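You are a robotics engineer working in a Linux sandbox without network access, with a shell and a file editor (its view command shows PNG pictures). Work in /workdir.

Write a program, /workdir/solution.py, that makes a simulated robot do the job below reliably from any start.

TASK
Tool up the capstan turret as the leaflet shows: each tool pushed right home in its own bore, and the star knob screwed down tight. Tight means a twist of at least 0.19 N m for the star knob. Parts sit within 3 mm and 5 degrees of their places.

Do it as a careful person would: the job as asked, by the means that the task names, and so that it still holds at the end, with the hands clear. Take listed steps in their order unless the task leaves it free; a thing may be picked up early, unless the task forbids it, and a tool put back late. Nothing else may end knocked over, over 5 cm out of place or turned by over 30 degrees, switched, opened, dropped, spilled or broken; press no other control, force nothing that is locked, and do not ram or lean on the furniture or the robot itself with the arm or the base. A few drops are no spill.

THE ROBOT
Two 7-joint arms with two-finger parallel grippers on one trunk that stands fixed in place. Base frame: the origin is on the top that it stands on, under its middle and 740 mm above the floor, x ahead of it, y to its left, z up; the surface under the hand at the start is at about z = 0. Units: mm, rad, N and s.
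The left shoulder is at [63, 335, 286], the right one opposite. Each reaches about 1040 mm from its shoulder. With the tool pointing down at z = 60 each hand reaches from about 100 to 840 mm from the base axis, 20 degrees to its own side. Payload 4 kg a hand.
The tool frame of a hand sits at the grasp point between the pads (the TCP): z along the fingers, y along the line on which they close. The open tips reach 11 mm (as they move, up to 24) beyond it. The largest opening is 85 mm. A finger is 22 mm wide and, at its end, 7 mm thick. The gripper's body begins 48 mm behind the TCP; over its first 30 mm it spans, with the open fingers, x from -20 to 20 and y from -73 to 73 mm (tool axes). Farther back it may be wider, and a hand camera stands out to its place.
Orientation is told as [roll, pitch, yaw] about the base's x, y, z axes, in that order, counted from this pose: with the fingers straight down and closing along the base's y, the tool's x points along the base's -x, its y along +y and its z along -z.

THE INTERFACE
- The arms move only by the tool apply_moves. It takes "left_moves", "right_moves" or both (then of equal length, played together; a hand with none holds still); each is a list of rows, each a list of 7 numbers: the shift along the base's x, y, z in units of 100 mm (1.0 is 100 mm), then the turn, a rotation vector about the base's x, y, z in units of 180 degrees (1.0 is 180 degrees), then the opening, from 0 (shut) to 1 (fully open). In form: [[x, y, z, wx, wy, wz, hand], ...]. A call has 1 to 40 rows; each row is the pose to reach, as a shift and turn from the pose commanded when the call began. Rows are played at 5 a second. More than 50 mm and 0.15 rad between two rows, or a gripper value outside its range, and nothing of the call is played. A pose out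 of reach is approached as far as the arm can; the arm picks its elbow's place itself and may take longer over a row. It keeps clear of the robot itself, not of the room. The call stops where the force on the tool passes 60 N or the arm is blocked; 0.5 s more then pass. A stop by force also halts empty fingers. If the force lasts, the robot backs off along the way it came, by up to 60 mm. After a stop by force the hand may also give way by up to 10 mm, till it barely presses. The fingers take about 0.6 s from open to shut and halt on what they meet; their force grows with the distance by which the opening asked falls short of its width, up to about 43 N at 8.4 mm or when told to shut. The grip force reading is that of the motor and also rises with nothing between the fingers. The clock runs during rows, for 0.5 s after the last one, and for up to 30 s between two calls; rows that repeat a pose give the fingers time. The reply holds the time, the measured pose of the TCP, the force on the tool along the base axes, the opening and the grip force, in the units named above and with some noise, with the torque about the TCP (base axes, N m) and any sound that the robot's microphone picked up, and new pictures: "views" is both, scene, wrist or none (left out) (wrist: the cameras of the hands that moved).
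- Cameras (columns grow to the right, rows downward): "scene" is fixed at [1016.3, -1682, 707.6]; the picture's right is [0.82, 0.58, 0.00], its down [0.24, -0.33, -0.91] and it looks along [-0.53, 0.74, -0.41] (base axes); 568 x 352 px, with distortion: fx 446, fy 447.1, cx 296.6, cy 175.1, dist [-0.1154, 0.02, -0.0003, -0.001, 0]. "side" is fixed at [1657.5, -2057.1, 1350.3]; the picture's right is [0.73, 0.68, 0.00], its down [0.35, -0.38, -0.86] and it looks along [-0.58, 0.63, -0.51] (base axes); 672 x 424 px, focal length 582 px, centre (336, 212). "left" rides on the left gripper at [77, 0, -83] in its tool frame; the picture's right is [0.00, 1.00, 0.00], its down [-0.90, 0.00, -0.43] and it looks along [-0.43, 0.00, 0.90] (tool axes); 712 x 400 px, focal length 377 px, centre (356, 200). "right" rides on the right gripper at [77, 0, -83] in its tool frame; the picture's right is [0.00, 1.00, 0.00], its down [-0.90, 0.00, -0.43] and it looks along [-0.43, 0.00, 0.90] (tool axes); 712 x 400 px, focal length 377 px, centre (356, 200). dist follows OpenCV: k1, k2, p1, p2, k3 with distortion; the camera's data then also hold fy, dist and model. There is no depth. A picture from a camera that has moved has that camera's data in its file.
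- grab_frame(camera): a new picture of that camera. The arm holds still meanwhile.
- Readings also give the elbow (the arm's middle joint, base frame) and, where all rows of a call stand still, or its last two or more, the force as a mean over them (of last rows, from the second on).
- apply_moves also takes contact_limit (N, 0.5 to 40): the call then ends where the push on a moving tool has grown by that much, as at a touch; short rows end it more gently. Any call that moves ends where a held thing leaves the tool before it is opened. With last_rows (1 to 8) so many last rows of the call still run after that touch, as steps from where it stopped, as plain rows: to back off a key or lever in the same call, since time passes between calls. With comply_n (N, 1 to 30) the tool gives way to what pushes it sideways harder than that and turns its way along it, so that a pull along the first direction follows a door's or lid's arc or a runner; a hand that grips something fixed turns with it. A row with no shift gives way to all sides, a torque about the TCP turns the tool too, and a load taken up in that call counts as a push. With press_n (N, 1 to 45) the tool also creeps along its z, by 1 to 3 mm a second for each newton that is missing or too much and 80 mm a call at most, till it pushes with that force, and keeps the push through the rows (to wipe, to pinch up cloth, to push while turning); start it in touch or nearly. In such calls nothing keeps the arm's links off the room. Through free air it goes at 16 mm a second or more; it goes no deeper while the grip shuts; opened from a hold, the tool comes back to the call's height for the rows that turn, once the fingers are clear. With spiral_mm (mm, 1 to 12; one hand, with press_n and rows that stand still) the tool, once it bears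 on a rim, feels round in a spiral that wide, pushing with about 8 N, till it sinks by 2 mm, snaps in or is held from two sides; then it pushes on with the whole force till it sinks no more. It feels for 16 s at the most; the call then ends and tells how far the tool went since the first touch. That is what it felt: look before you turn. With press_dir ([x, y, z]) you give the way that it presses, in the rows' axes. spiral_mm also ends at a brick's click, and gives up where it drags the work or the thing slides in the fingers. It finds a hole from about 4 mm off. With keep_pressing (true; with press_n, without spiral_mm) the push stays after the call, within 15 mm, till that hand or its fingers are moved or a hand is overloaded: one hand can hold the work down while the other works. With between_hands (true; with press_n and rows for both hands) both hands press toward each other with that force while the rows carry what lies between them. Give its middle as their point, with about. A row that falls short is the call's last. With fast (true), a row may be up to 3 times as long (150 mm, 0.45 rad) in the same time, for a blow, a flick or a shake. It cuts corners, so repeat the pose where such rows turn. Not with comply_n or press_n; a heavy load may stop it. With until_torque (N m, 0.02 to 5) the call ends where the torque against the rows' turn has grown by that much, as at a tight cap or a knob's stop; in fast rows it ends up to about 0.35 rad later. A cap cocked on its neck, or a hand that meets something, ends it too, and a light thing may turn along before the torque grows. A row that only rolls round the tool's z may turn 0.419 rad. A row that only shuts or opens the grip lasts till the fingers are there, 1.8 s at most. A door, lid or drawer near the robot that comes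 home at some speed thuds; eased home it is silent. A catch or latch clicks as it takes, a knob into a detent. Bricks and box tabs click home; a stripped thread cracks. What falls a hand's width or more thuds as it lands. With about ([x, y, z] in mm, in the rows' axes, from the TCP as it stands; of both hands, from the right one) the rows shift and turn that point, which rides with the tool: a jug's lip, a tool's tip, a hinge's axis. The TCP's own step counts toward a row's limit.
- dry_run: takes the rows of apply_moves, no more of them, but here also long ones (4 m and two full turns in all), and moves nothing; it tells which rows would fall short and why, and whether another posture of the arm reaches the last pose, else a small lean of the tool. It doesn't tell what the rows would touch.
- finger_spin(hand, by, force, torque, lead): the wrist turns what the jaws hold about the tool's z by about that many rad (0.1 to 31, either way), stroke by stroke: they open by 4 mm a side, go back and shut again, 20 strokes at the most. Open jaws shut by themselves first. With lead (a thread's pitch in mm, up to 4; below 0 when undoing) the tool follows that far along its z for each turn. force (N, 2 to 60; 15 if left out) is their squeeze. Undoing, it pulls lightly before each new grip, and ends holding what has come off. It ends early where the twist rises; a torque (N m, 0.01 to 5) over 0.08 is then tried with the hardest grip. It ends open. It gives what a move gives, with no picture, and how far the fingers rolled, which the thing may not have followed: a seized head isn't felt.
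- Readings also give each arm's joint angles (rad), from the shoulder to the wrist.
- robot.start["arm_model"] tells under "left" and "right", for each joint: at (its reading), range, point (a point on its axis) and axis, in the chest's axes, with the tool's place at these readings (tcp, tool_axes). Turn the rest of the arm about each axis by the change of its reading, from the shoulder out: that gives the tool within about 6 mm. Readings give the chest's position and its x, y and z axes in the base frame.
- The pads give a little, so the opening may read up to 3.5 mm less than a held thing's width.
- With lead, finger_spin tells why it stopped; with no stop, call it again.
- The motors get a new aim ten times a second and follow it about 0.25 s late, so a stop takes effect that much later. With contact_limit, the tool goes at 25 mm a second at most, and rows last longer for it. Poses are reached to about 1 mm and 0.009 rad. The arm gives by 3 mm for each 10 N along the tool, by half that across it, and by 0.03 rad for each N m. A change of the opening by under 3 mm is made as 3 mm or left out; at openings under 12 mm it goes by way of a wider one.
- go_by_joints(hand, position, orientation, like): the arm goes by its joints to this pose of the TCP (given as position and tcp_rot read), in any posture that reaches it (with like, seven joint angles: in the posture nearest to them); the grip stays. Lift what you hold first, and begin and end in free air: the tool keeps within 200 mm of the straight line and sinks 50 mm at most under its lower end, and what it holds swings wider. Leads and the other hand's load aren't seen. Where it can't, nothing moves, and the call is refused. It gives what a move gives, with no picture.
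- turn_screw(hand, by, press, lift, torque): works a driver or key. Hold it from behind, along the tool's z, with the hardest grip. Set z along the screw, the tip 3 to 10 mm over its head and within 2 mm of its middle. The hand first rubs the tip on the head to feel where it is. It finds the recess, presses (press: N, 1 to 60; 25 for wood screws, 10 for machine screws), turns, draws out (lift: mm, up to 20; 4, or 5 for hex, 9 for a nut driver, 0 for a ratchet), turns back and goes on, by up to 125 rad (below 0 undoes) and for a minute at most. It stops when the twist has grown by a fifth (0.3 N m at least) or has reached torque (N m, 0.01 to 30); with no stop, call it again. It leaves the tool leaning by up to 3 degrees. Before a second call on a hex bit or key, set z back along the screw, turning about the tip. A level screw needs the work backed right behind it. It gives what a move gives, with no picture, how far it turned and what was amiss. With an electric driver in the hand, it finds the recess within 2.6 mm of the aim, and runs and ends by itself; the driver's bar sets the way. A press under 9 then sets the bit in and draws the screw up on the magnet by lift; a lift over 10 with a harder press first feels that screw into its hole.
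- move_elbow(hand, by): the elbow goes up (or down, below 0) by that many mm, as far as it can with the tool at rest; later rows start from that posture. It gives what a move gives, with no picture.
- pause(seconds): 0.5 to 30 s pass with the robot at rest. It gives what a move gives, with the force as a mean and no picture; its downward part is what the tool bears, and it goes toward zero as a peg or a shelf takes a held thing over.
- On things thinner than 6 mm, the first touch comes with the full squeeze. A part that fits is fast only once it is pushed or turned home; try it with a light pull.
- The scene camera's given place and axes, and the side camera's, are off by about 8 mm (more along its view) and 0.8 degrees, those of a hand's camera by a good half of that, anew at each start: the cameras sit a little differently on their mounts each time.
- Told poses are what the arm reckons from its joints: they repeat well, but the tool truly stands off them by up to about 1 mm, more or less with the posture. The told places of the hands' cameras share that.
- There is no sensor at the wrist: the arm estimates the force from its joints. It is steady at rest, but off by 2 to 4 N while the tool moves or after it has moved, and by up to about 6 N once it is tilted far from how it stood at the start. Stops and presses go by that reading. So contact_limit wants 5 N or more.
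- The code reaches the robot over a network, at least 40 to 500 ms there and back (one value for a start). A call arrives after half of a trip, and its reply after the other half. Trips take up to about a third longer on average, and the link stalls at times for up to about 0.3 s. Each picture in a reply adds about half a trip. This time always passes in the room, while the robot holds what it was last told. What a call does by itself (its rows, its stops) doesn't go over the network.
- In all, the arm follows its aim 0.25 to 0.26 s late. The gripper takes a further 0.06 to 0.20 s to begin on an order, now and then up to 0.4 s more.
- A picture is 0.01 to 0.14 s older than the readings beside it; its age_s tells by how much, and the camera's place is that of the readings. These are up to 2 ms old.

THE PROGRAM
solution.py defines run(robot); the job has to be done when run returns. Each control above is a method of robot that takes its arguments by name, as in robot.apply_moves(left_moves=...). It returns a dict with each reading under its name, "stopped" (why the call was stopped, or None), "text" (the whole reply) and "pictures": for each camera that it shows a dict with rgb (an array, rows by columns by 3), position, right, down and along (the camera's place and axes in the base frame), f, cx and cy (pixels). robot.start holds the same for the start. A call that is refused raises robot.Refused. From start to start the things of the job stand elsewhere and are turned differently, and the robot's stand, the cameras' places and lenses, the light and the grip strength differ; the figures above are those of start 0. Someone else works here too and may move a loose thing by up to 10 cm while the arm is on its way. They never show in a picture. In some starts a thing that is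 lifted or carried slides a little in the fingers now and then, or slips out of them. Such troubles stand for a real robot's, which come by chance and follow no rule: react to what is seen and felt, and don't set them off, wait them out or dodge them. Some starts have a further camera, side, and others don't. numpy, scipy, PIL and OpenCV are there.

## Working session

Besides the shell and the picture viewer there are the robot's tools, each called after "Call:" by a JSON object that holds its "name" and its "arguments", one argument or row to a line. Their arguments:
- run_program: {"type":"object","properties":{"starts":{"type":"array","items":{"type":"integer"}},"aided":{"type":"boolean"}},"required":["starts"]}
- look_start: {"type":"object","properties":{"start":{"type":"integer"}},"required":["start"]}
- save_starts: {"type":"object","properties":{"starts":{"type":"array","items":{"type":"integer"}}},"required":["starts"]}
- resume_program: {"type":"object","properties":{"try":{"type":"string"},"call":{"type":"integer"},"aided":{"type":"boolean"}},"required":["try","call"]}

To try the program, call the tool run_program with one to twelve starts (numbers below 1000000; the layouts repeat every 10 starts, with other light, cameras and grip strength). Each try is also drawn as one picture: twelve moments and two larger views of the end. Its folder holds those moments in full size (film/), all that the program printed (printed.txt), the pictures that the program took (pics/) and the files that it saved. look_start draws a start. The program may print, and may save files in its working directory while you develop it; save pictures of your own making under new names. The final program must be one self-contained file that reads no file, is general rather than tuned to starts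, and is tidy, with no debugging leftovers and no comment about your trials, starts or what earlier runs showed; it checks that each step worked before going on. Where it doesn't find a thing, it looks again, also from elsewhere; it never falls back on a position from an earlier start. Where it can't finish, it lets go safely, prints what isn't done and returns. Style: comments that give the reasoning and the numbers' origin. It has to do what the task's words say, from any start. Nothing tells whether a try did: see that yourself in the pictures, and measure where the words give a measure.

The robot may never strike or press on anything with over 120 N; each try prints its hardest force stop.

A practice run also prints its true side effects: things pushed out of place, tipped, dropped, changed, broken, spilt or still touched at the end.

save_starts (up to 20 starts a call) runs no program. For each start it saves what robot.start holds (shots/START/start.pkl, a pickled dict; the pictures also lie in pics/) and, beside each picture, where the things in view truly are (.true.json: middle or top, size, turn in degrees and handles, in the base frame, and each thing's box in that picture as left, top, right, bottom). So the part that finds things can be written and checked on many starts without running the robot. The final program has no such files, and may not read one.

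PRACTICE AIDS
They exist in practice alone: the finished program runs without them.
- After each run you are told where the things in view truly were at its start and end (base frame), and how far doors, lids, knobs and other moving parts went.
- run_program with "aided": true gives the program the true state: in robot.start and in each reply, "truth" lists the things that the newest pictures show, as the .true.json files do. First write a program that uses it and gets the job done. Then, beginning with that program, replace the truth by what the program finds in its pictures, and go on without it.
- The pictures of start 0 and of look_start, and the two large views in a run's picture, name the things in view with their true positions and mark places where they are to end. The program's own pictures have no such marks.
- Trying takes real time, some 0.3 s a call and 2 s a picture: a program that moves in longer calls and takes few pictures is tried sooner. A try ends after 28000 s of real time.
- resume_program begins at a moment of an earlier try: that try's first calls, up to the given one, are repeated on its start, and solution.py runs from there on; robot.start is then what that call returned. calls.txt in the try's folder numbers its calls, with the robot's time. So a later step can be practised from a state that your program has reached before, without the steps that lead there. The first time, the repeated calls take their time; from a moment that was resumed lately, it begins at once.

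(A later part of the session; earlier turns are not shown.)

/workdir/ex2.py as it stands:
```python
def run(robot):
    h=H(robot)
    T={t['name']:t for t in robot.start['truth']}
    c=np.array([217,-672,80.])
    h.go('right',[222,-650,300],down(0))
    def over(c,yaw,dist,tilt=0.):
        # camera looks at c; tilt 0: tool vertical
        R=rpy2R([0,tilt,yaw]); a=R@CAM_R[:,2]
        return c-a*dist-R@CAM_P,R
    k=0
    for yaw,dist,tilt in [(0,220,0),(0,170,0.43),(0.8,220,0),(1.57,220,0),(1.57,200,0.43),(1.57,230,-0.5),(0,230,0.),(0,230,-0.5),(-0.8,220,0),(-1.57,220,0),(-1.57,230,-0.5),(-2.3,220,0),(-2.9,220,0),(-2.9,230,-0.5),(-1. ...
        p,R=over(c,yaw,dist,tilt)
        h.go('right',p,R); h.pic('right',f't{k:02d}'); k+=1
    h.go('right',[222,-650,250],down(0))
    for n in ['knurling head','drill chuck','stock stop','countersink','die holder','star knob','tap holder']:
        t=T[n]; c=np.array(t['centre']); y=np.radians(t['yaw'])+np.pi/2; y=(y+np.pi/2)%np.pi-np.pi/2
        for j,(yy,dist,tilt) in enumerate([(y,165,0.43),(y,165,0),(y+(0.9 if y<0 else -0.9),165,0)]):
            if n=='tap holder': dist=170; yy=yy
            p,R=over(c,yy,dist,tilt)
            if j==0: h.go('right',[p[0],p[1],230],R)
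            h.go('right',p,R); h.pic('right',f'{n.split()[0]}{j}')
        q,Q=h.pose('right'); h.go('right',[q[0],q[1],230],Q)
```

View /workdir/tmp/m.png

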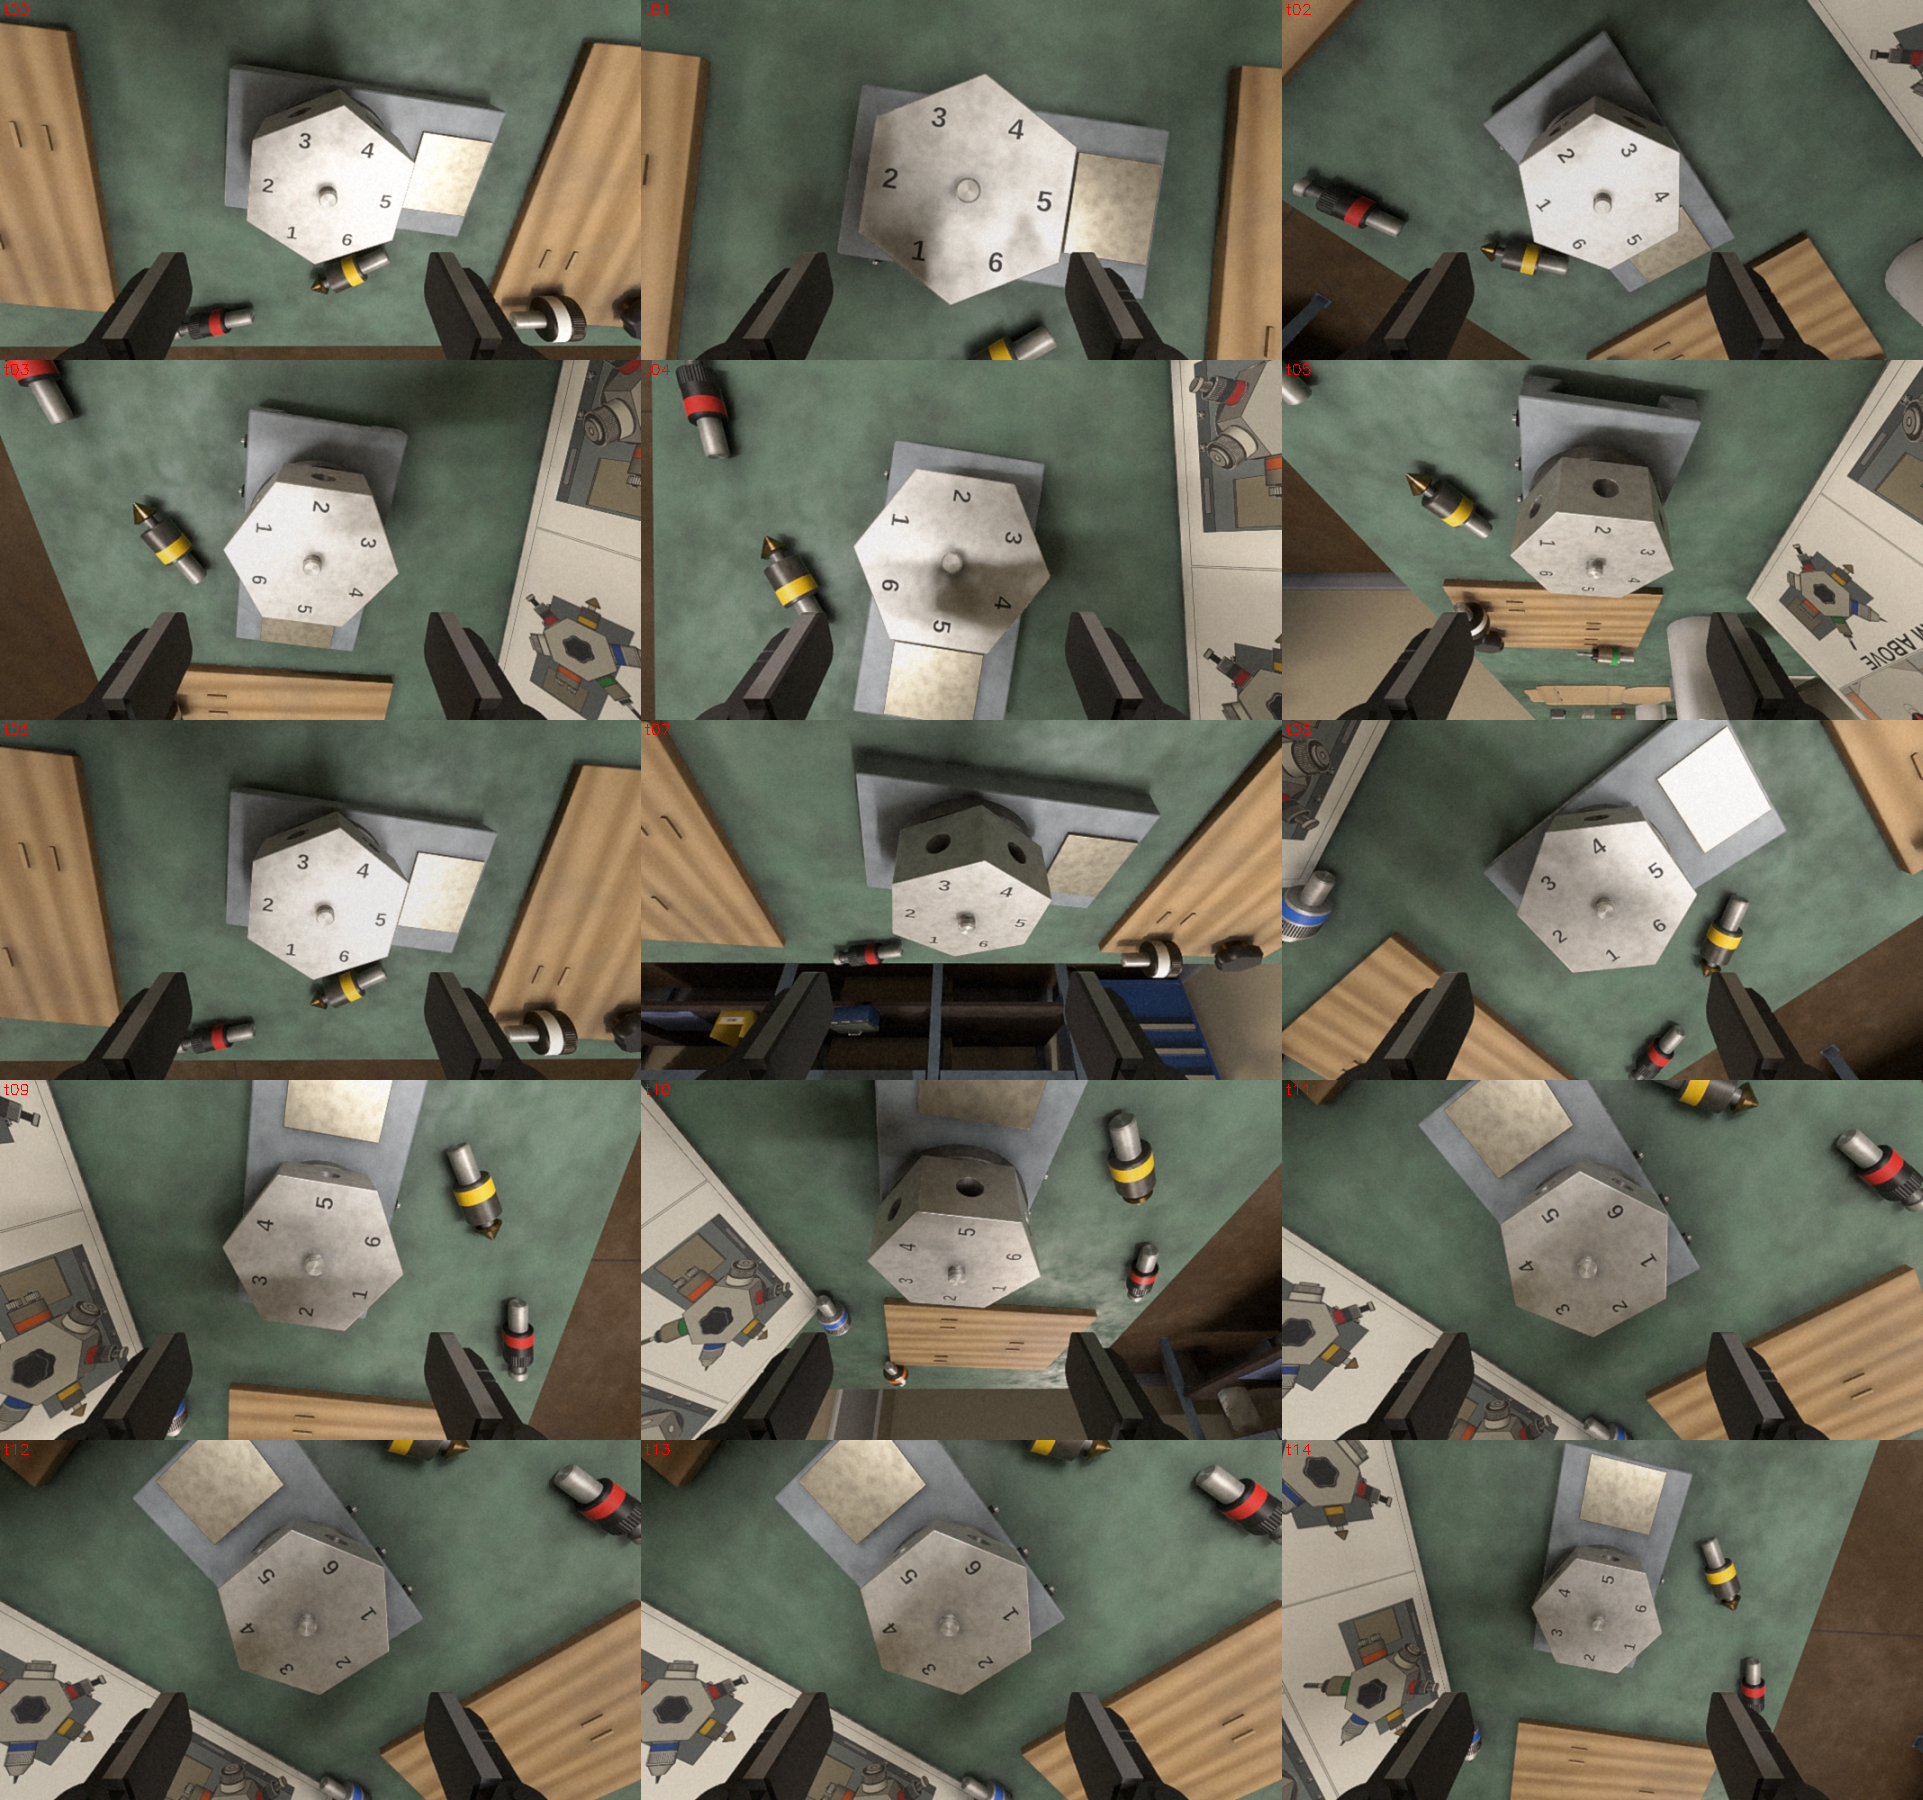

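View /workdir/tmp/m2.png

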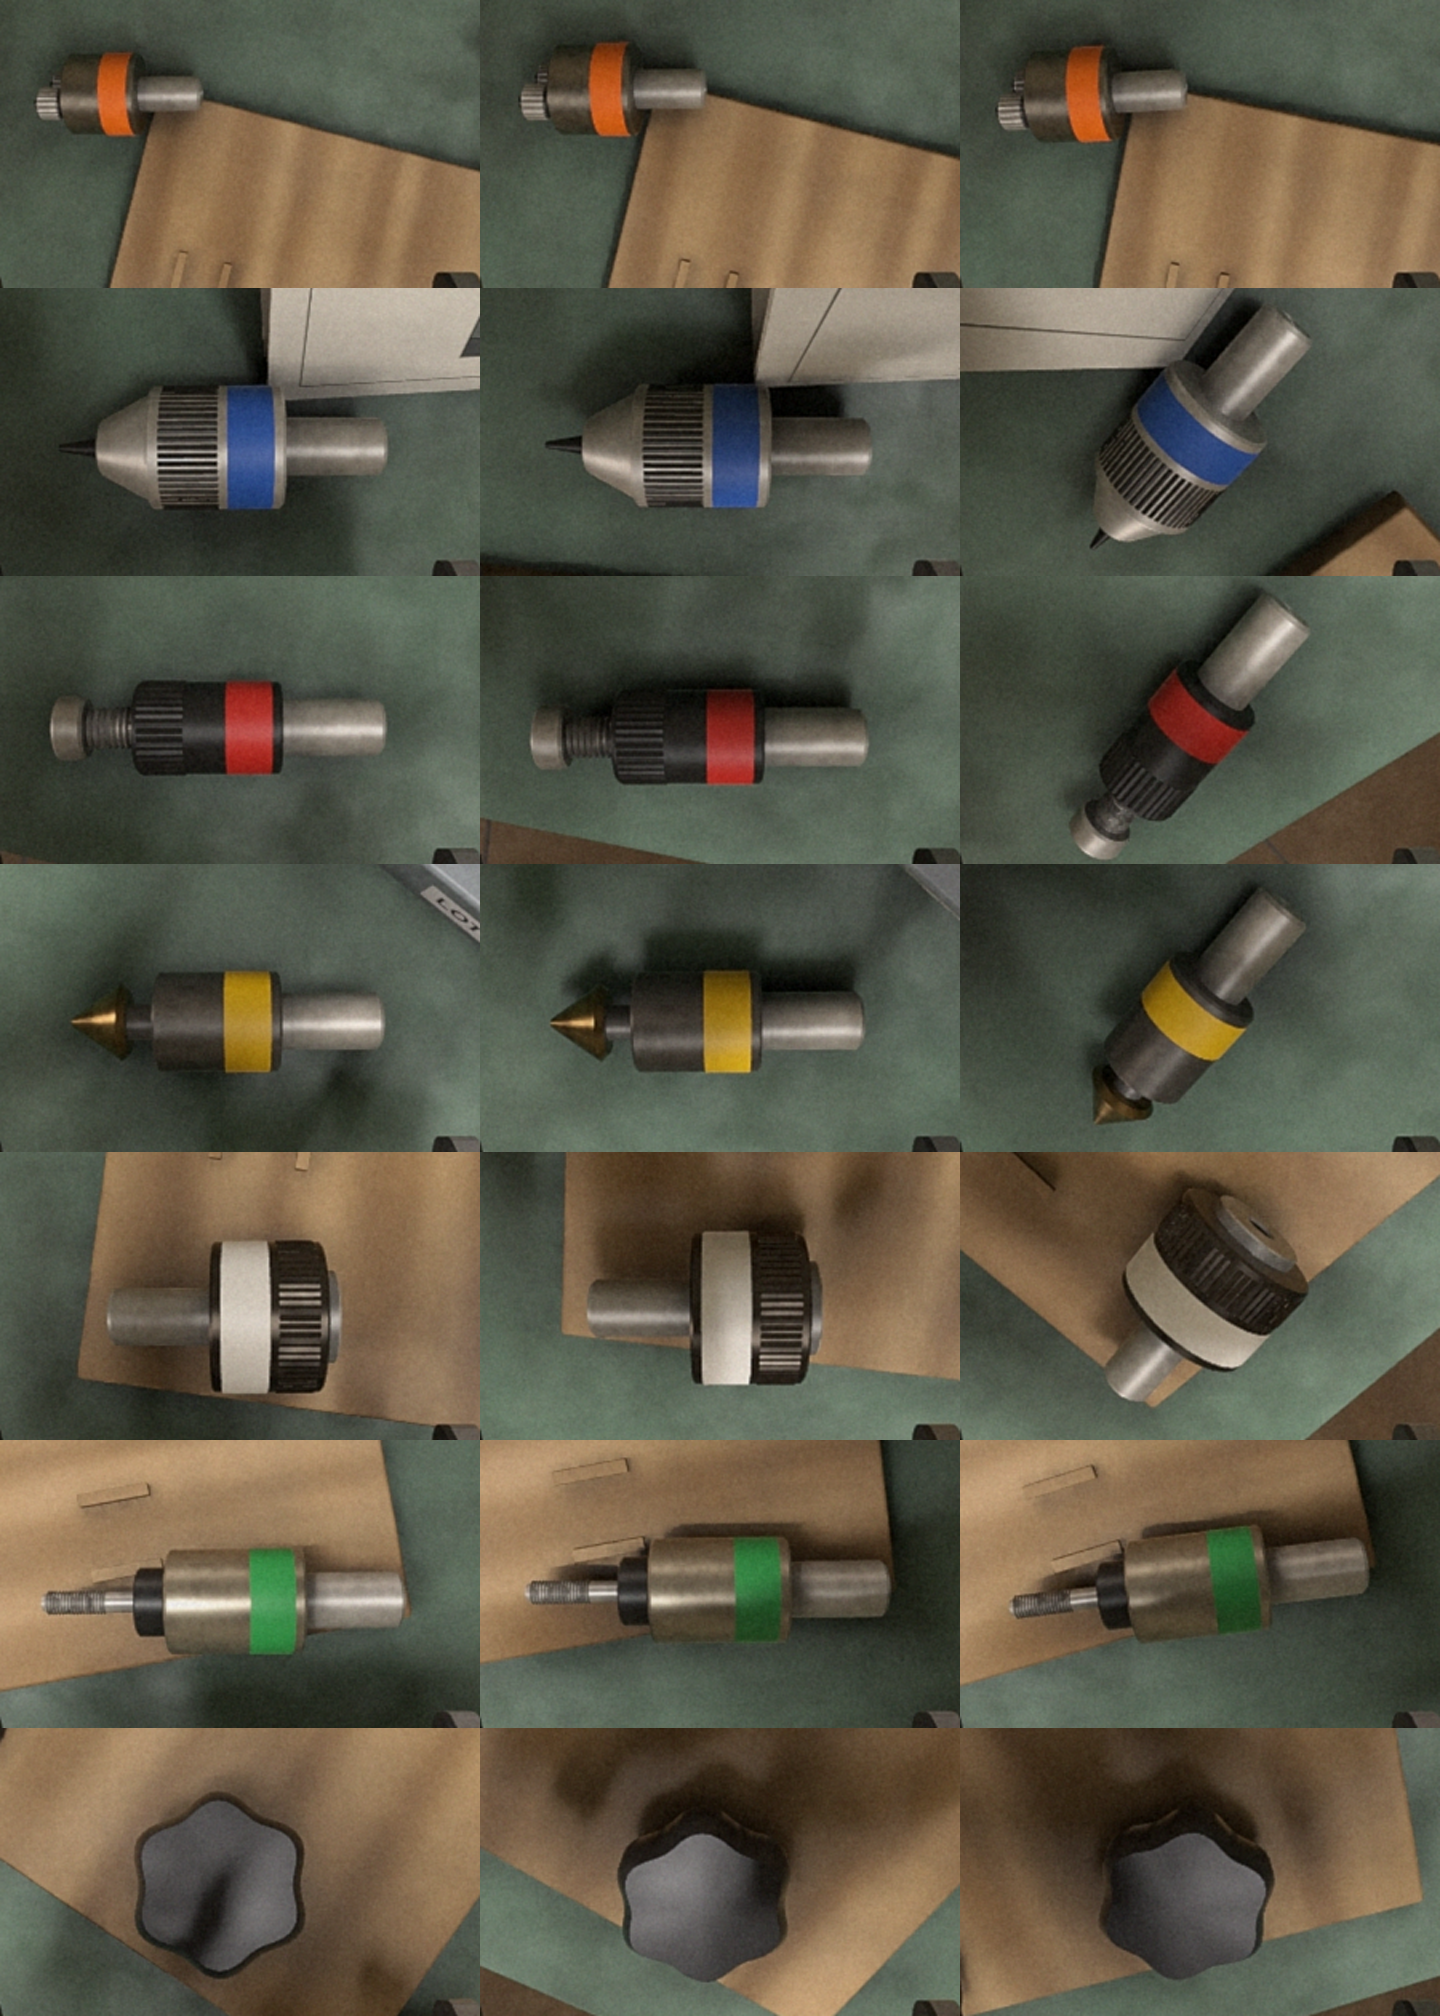

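```bash
cd /workdir; cat > vis0.py <<'EOF'
import numpy as np, cv2, pickle
from scipy.spatial.transform import Rotation as Rot
from scipy.optimize import least_squares
from scipy.ndimage import map_coordinates
def load(f,cam='right'):
    r=pickle.load(open(f,'rb')); p=r['pictures'][cam]; p['reply']=r; return p
def camera(p,m):
    R=np.array([p['right'],p['down'],p['along']]).T
    return p['position']+R@m[:3], R@Rot.from_rotvec(m[3:6]).as_matrix()
def proj(p,m,X):
    c,R=camera(p,m); Y=(X-c)@R
    return Y[...,:2]/Y[...,2:]*p['f']+np.array([p['cx'],p['cy']])-0.5
def prep(p,s=0.8):
    if 'sm' not in p: p['sm']=cv2.GaussianBlur(np.sqrt(p['rgb'].astype(np.float32)/255),(0,0),s)
    return p['sm']
def search(p,uv,n,r):
    im=prep(p); t=np.arange(-r-1,r+1.01,0.25)
    tan=np.stack([-n[:,1],n[:,0]],1); prof=0
    for o in (-1.5,0,1.5):
        P=(uv+o*tan)[:,None]+t[None,:,None]*n[:,None]
        prof=prof+cv2.remap(im,P[...,0].astype(np.float32),P[...,1].astype(np.float32),cv2.INTER_CUBIC,borderMode=cv2.BORDER_REPLICATE)/3
    g=np.linalg.norm(prof[:,4:]-prof[:,:-4],axis=2); tt=t[2:-2]
    k=np.argmax((g*np.exp(-0.5*(tt/r)**2))[:,2:-2],1)+2; i=np.arange(len(k))
    a,b,c=g[i,k-2],g[i,k],g[i,k+2]
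    d=tt[k]+np.clip(0.5*(a-c)/np.minimum(a-2*b+c,-1e-6),-1,1)*0.5
    return d,b
def seg(a,b,n,lo=.08,hi=.92):
    a,b=np.array(a,float),np.array(b,float); t=np.linspace(lo,hi,n)[:,None]
    return a+(b-a)*t, np.tile((b-a)/np.linalg.norm(b-a),(n,1))
EOF
cat > cal1.py <<'EOF'
from vis0 import *
V=[load(f'runs/003_start0/t{k:02d}.pkl') for k in range(15)]
def model(x):
    cx,cy,yaw,z,ap=x[6:11]; Rz=Rot.from_euler('z',yaw).as_matrix()
    C=[np.array([np.cos(a),np.sin(a),0])*ap/np.cos(np.pi/6) for a in np.radians(30+60*np.arange(7))]
    S=[seg(C[i],C[i+1],14) for i in range(6)]
    return np.vstack([s[0] for s in S])@Rz.T+[cx,cy,z],np.vstack([s[1] for s in S])@Rz.T
x=np.array([0,0,0,0,0,0,217,-670,np.radians(81),84,50.])
for r in (14,14,10,6,4,3,2,2):
    X,T=model(x); obs=[]
    for p in V:
        uv=proj(p,x,X); t=proj(p,x,X+T)-uv; t/=np.linalg.norm(t,axis=1)[:,None]; n=np.stack([-t[:,1],t[:,0]],1)
        d,g=search(p,uv,n,r); obs.append((uv+d[:,None]*n,n,(g>0.02)))
    def res(x):
        X,_=model(x); return np.concatenate([((proj(p,x,X)-o[0])*o[1]).sum(1)*o[2] for p,o in zip(V,obs)])
    s=least_squares(res,x,loss='cauchy',f_scale=max(.4,r/4),x_scale=[1,1,1,.005,.005,.005,1,1,.01,1,1]); x=s.x
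    print(r,np.round(x,4),np.median(abs(s.fun)))
np.save('tmp/cal1.npy',x)
print(np.round([np.median(abs(f)) for f in s.fun.reshape(15,-1)],2))
# per view shift
for p,o in zip(V,obs):
    def r2(d):
        y=x.copy(); y[[6,7,9,8]]+=d; X,_=model(y); return ((proj(p,y,X)-o[0])*o[1]).sum(1)*o[2]
    s=least_squares(r2,np.zeros(4),loss='cauchy',f_scale=.4); print(np.round(s.x,3),np.round(np.median(abs(s.fun)),2),p['age_s'])
# rectified views
def rect(p,z,s=4,W=(-90,170),Hh=(-80,80)):
    Rz=Rot.from_euler('z',x[8]).as_matrix()
    a,b=np.meshgrid(np.arange(W[0],W[1],1/s),np.arange(Hh[1],Hh[0],-1/s))
    X=np.stack([a,b,0*a],-1)@Rz.T+[x[6],x[7],z]; uv=proj(p,x,X).astype(np.float32)
    im=cv2.remap(p['rgb'],uv[...,0],uv[...,1],cv2.INTER_CUBIC)[...,::-1].copy()
    for k in range(W[0],W[1],10): cv2.line(im,((k-W[0])*s,0),((k-W[0])*s,8 if k%50 else 20),(0,0,255))
    for k in range(Hh[0],Hh[1],10): cv2.line(im,(0,(Hh[1]-k)*s),(8 if k%50 else 20,(Hh[1]-k)*s),(0,0,255))
    return im
cv2.imwrite('tmp/m.png',np.vstack([np.hstack([rect(V[1],x[9],3),rect(V[4],x[9],3)]),np.hstack([rect(V[0],24,3),rect(V[14],24,3)]),np.hstack([rect(V[7],24,3),rect(V[5],24,3)])]))
EOF
python3 cal1.py
```

```text
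14 [ 5.159900e+00 -2.319500e+00 -6.804300e+00  3.700000e-03  1.500000e-03
 -1.200000e-03  2.182561e+02 -6.642505e+02  1.418700e+00  8.765980e+01
  5.049480e+01] 0.5099285163598931
14 [ 5.900300e+00 -2.488200e+00 -5.501000e+00  4.200000e-03 -6.000000e-04
  1.000000e-04  2.182760e+02 -6.639321e+02  1.416600e+00  8.752800e+01
  5.019870e+01] 0.282756383246901
10 [ 5.978100e+00 -2.505000e+00 -5.707500e+00  4.100000e-03 -9.000000e-04
  6.000000e-04  2.182823e+02 -6.639229e+02  1.415800e+00  8.754580e+01
  5.024340e+01] 0.28233692667501054
6 [ 5.957100e+00 -2.450100e+00 -6.084200e+00  4.200000e-03 -7.000000e-04
  4.000000e-04  2.182871e+02 -6.639239e+02  1.415900e+00  8.763610e+01
  5.030320e+01] 0.2778769764778437
4 [ 5.922400e+00 -2.445400e+00 -6.151400e+00  4.100000e-03 -6.000000e-04
 -1.000000e-04  2.182907e+02 -6.639252e+02  1.416500e+00  8.767010e+01
  5.031360e+01] 0.2745728733356121
3 [ 5.893400e+00 -2.431700e+00 -6.235300e+00  4.100000e-03 -5.000000e-04
 -6.000000e-04  2.182915e+02 -6.639218e+02  1.417000e+00  8.769050e+01
  5.032990e+01] 0.269065594459852
2 [ 5.881500e+00 -2.444400e+00 -6.247300e+00  4.000000e-03 -4.000000e-04
 -1.200000e-03  2.182967e+02 -6.639181e+02  1.417500e+00  8.771140e+01
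  5.033360e+01] 0.26593009567275006
2 [ 5.881700e+00 -2.434500e+00 -6.248400e+00  4.100000e-03 -4.000000e-04
 -1.300000e-03  2.182959e+02 -6.639192e+02  1.417600e+00  8.771040e+01
  5.033360e+01] 0.2667255049272248
[0.32 0.32 0.5  0.24 0.49 0.41 0.35 0.21 0.32 0.19 0.25 0.22 0.13 0.16
 0.2 ]
[ 0.215 -0.056 -0.141 -0.002] 0.22 0.037
[ 0.025 -0.029  0.128  0.   ] 0.32 0.023
[ 0.612 -0.022 -0.665  0.001] 0.16 0.03
[-0.081  0.562 -0.494 -0.001] 0.12 0.028
[-0.447 -0.102 -0.148  0.001] 0.18 0.026
[-0.548 -0.113  0.051 -0.   ] 0.11 0.041
[ 0.257 -0.109 -0.217  0.003] 0.22 0.042
[-0.349 -0.049  0.318  0.   ] 0.11 0.037
[-0.193 -0.116 -0.061 -0.001] 0.08 0.03
[0.117 0.065 0.072 0.001] 0.11 0.015
[-0.057  0.637  0.36  -0.001] 0.2 0.02
[-0.136  0.2    0.017  0.001] 0.12 0.013
[ 0.084 -0.022  0.113  0.002] 0.12 0.016
[ 0.092 -0.022 -0.035  0.001] 0.11 0.037
[ 0.101 -0.011 -0.436  0.001] 0.09 0.045
```

View /workdir/tmp/m.png

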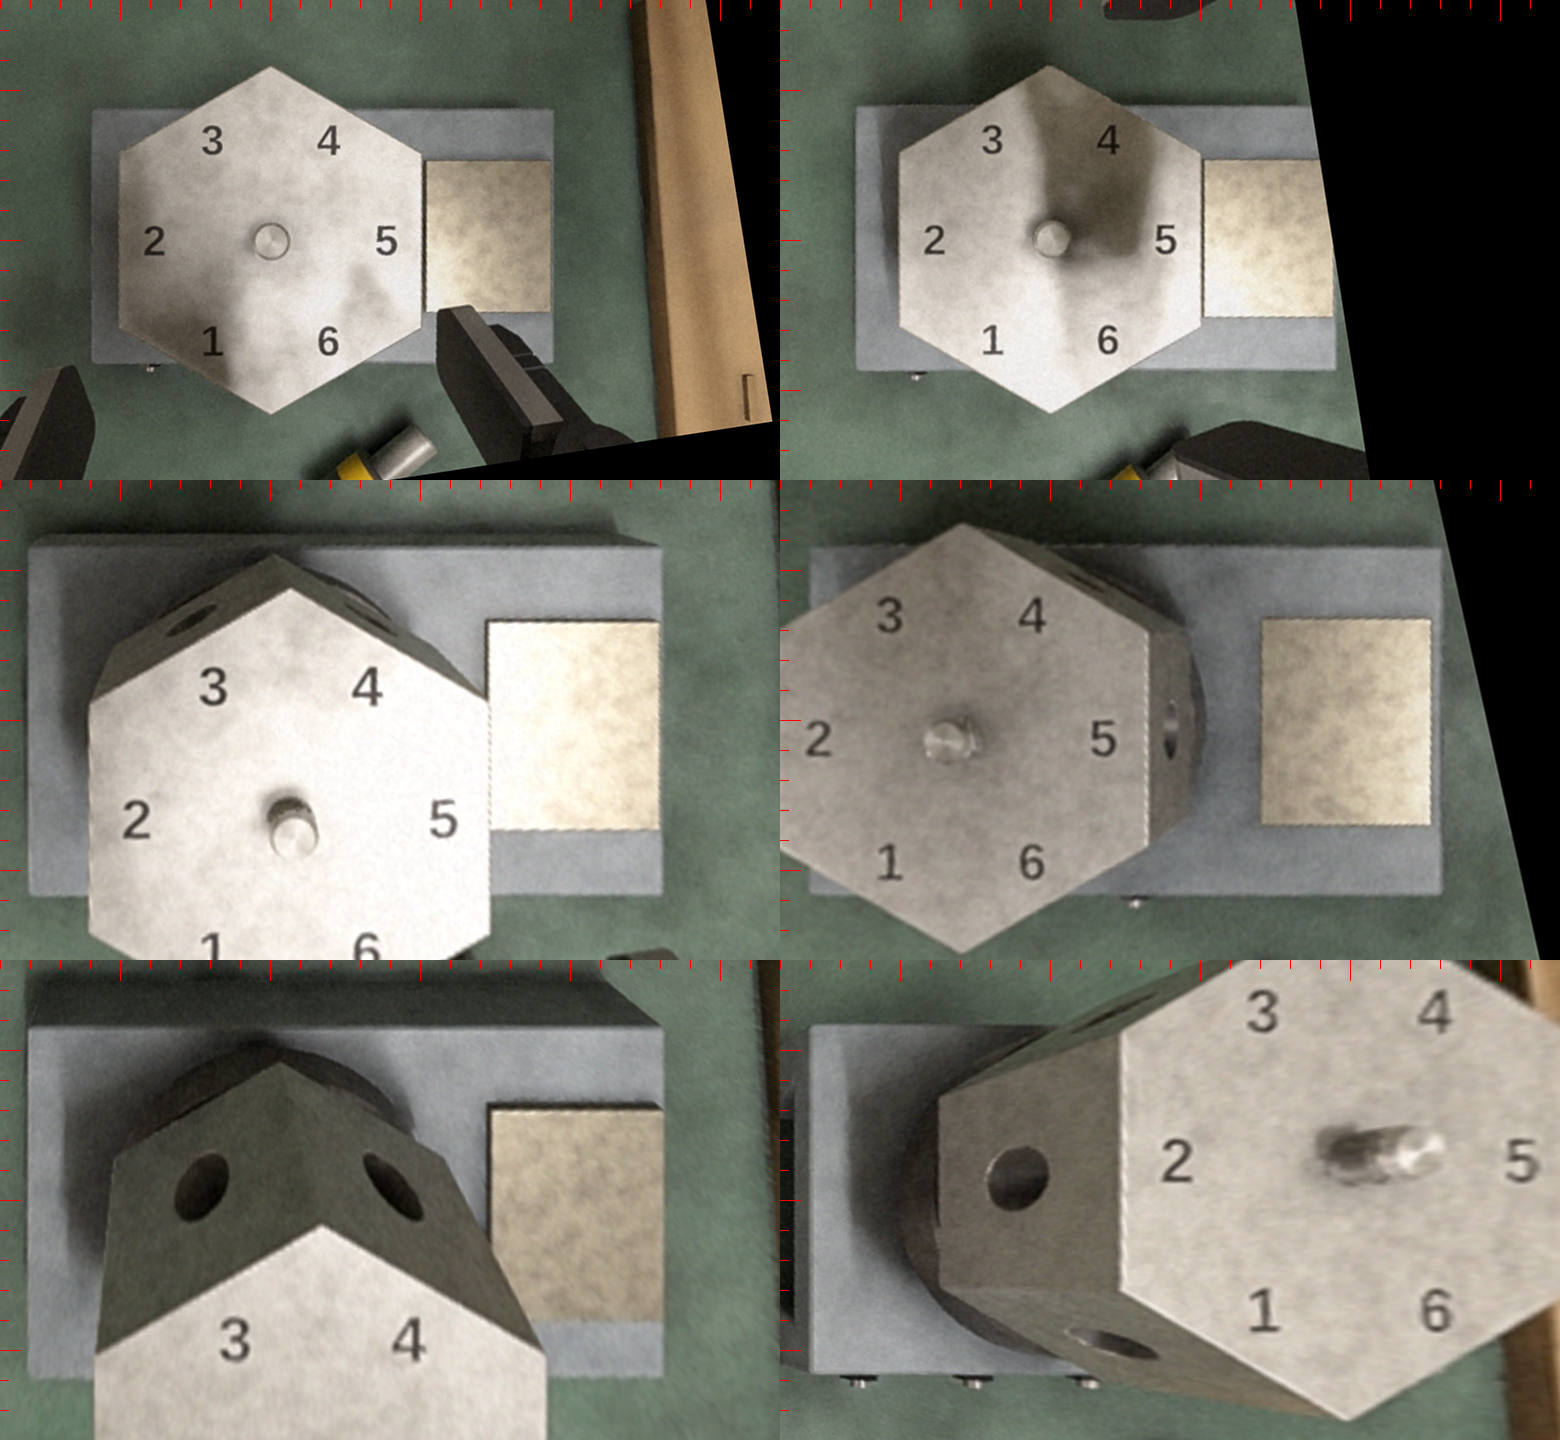

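```bash
cd /workdir; cat > cal2.py <<'EOF'
from vis0 import *
V=[load(f'runs/003_start0/t{k:02d}.pkl') for k in range(15)]
x=np.load('tmp/cal1.npy')
Rz=Rot.from_euler('z',x[8]).as_matrix()
def plane(p,o,e1,e2,W,Hh,s,m=x):
    a,b=np.meshgrid(np.arange(W[0],W[1],1/s),np.arange(Hh[1],Hh[0],-1/s))
    X=o+a[...,None]*e1+b[...,None]*e2; uv=proj(p,m,X).astype(np.float32)
    im=cv2.remap(p['rgb'],uv[...,0],uv[...,1],cv2.INTER_CUBIC)[...,::-1].copy()
    im=(255*(im/255.)**.6).astype(np.uint8)
    for k in range(W[0],W[1],5):
        cv2.line(im,((k-W[0])*s,0),((k-W[0])*s,8 if k%10 else 16),(0,0,255))
        if k%10==0: cv2.putText(im,str(k),((k-W[0])*s-6,28),0,.35,(0,255,255))
    for k in range(Hh[0],Hh[1],5):
        cv2.line(im,(0,(Hh[1]-k)*s),(8 if k%10 else 16,(Hh[1]-k)*s),(0,0,255))
        if k%10==0: cv2.putText(im,str(k),(18,(Hh[1]-k)*s+3),0,.35,(0,255,255))
    return im
if __name__=='__main__':
    ims=[]
    for v,a in ((5,180),(7,120),(7,60),(10,0)):
        n=Rz@[np.cos(np.radians(a)),np.sin(np.radians(a)),0]
        ims.append(plane(V[v],np.array([x[6],x[7],0])+50*n,np.cross([0,0,1],n),np.array([0,0,1.]),(-35,35),(20,100),6))
    i2=[]
    for v,a,d in ((5,180,0),(7,90,0),(5,180,80),(7,90,58)):
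        n=Rz@[np.cos(np.radians(a)),np.sin(np.radians(a)),0]
        i2.append(plane(V[v],np.array([x[6],x[7],0])+d*n,np.cross([0,0,1],n),np.array([0,0,1.]),(-35,35) if d==0 else (0,70),(70,110) if d==0 else (-5,35),6))
    cv2.imwrite('tmp/m.png',np.vstack([np.hstack(ims),np.hstack(i2)]))
    # full fit
    def model(y):
        cx,cy,yaw,z,ap,zs,x0,x1,w,zp,p0,p1,pw,zb,rb=y[6:]
        Rz=Rot.from_euler('z',yaw).as_matrix()
        C=[np.array([np.cos(a)*ap/np.cos(np.pi/6),np.sin(a)*ap/np.cos(np.pi/6),z]) for a in np.radians(30+60*np.arange(7))]
        S=[seg(C[i],C[i+1],14) for i in range(6)]
        for (a,b,c,zz) in ((x0,x1,w,zs),(p0,p1,pw,zp)):
            Q=[(a,c,zz),(b,c,zz),(b,-c,zz),(a,-c,zz),(a,c,zz)]
            S+=[seg(Q[i],Q[i+1],14) for i in range(4)]
        N=[np.tile([0,0,1.],(14*14,1))]
        for a in np.radians(60*np.arange(6)):
            n=np.array([np.cos(a),np.sin(a),0]);t=np.array([-n[1],n[0],0]);k=np.linspace(0,2*np.pi,20,endpoint=False)[:,None];e=np.array([0,0,1.])
            S.append((n*ap+e*zb+rb*(t*np.cos(k)+e*np.sin(k)),-t*np.sin(k)+e*np.cos(k)));N.append(np.tile(n,(20,1)))
        return np.vstack([s[0] for s in S])@Rz.T+[cx,cy,0],np.vstack([s[1] for s in S])@Rz.T,np.vstack(N)@Rz.T
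    y=np.r_[x,24,-80,130,58,26,70,126,34,58,8.5]
    for r in (4,3,2,2,2):
        X,T,N=model(y); obs=[]
        for p in V:
            uv=proj(p,y,X); t=proj(p,y,X+T)-uv; t/=np.linalg.norm(t,axis=1)[:,None]; n=np.stack([-t[:,1],t[:,0]],1)
            c=camera(p,y)[0]-X; c/=np.linalg.norm(c,axis=1)[:,None]
            vis=((c*N).sum(1)>.45)&(uv[:,0]>3)&(uv[:,0]<709)&(uv[:,1]>3)&(uv[:,1]<270)
            hull=cv2.convexHull(uv[:84].astype(np.float32))
            vis[84:196]&=np.array([cv2.pointPolygonTest(hull,(float(a),float(b)),True)<-8 for a,b in uv[84:196]])
            d,g=search(p,uv,n,r); obs.append((uv+d[:,None]*n,n,(g>0.02)&vis))
        def res(x):
            X=model(x)[0]; return np.concatenate([(((proj(p,x,X)-o[0])*o[1]).sum(1))[o[2]] for p,o in zip(V,obs)])
        s=least_squares(res,y,loss='cauchy',f_scale=.4,x_scale=[1,1,1,.005,.005,.005,1,1,.01]+[1]*12); y=s.x
    np.set_printoptions(suppress=True)
    print(np.round(y[:9],4),dict(zip('z,ap,zs,x0,x1,w,zp,p0,p1,pw,zb,rb'.split(','),np.round(y[9:],2).tolist())),np.median(abs(s.fun)))
    np.save('tmp/cal2.npy',y)
    ims=[]
    for n in ['knurling','drill','stock','countersink','die','tap','star']:
        p=load(f'runs/003_start0/{n}0.pkl'); t=[t for t in p['reply']['truth'] if t['name'].startswith(n)][0]
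        a=np.radians(t['yaw']); e1=np.array([np.cos(a),np.sin(a),0])
        ims.append(plane(p,np.array(t['centre']),e1,np.cross([0,0,1],e1),(-60,60),(-30,30),7,y))
    ims.append(ims[0]*0)
    cv2.imwrite('tmp/m2.png',np.vstack([np.hstack(ims[i:i+2]) for i in range(0,8,2)]))
EOF
python3 cal2.py
```

```text
[   5.9523   -2.6668   -3.5306    0.0032   -0.0008   -0.0005  218.3286
 -664.0039    1.4161] {'z': 87.49, 'ap': 49.78, 'zs': 24.87, 'x0': -79.73, 'x1': 129.38, 'w': 57.51, 'zp': 29.01, 'p0': 70.62, 'p1': 125.53, 'pw': 33.45, 'zb': 61.32, 'rb': 6.1} 0.24070529825478254
```

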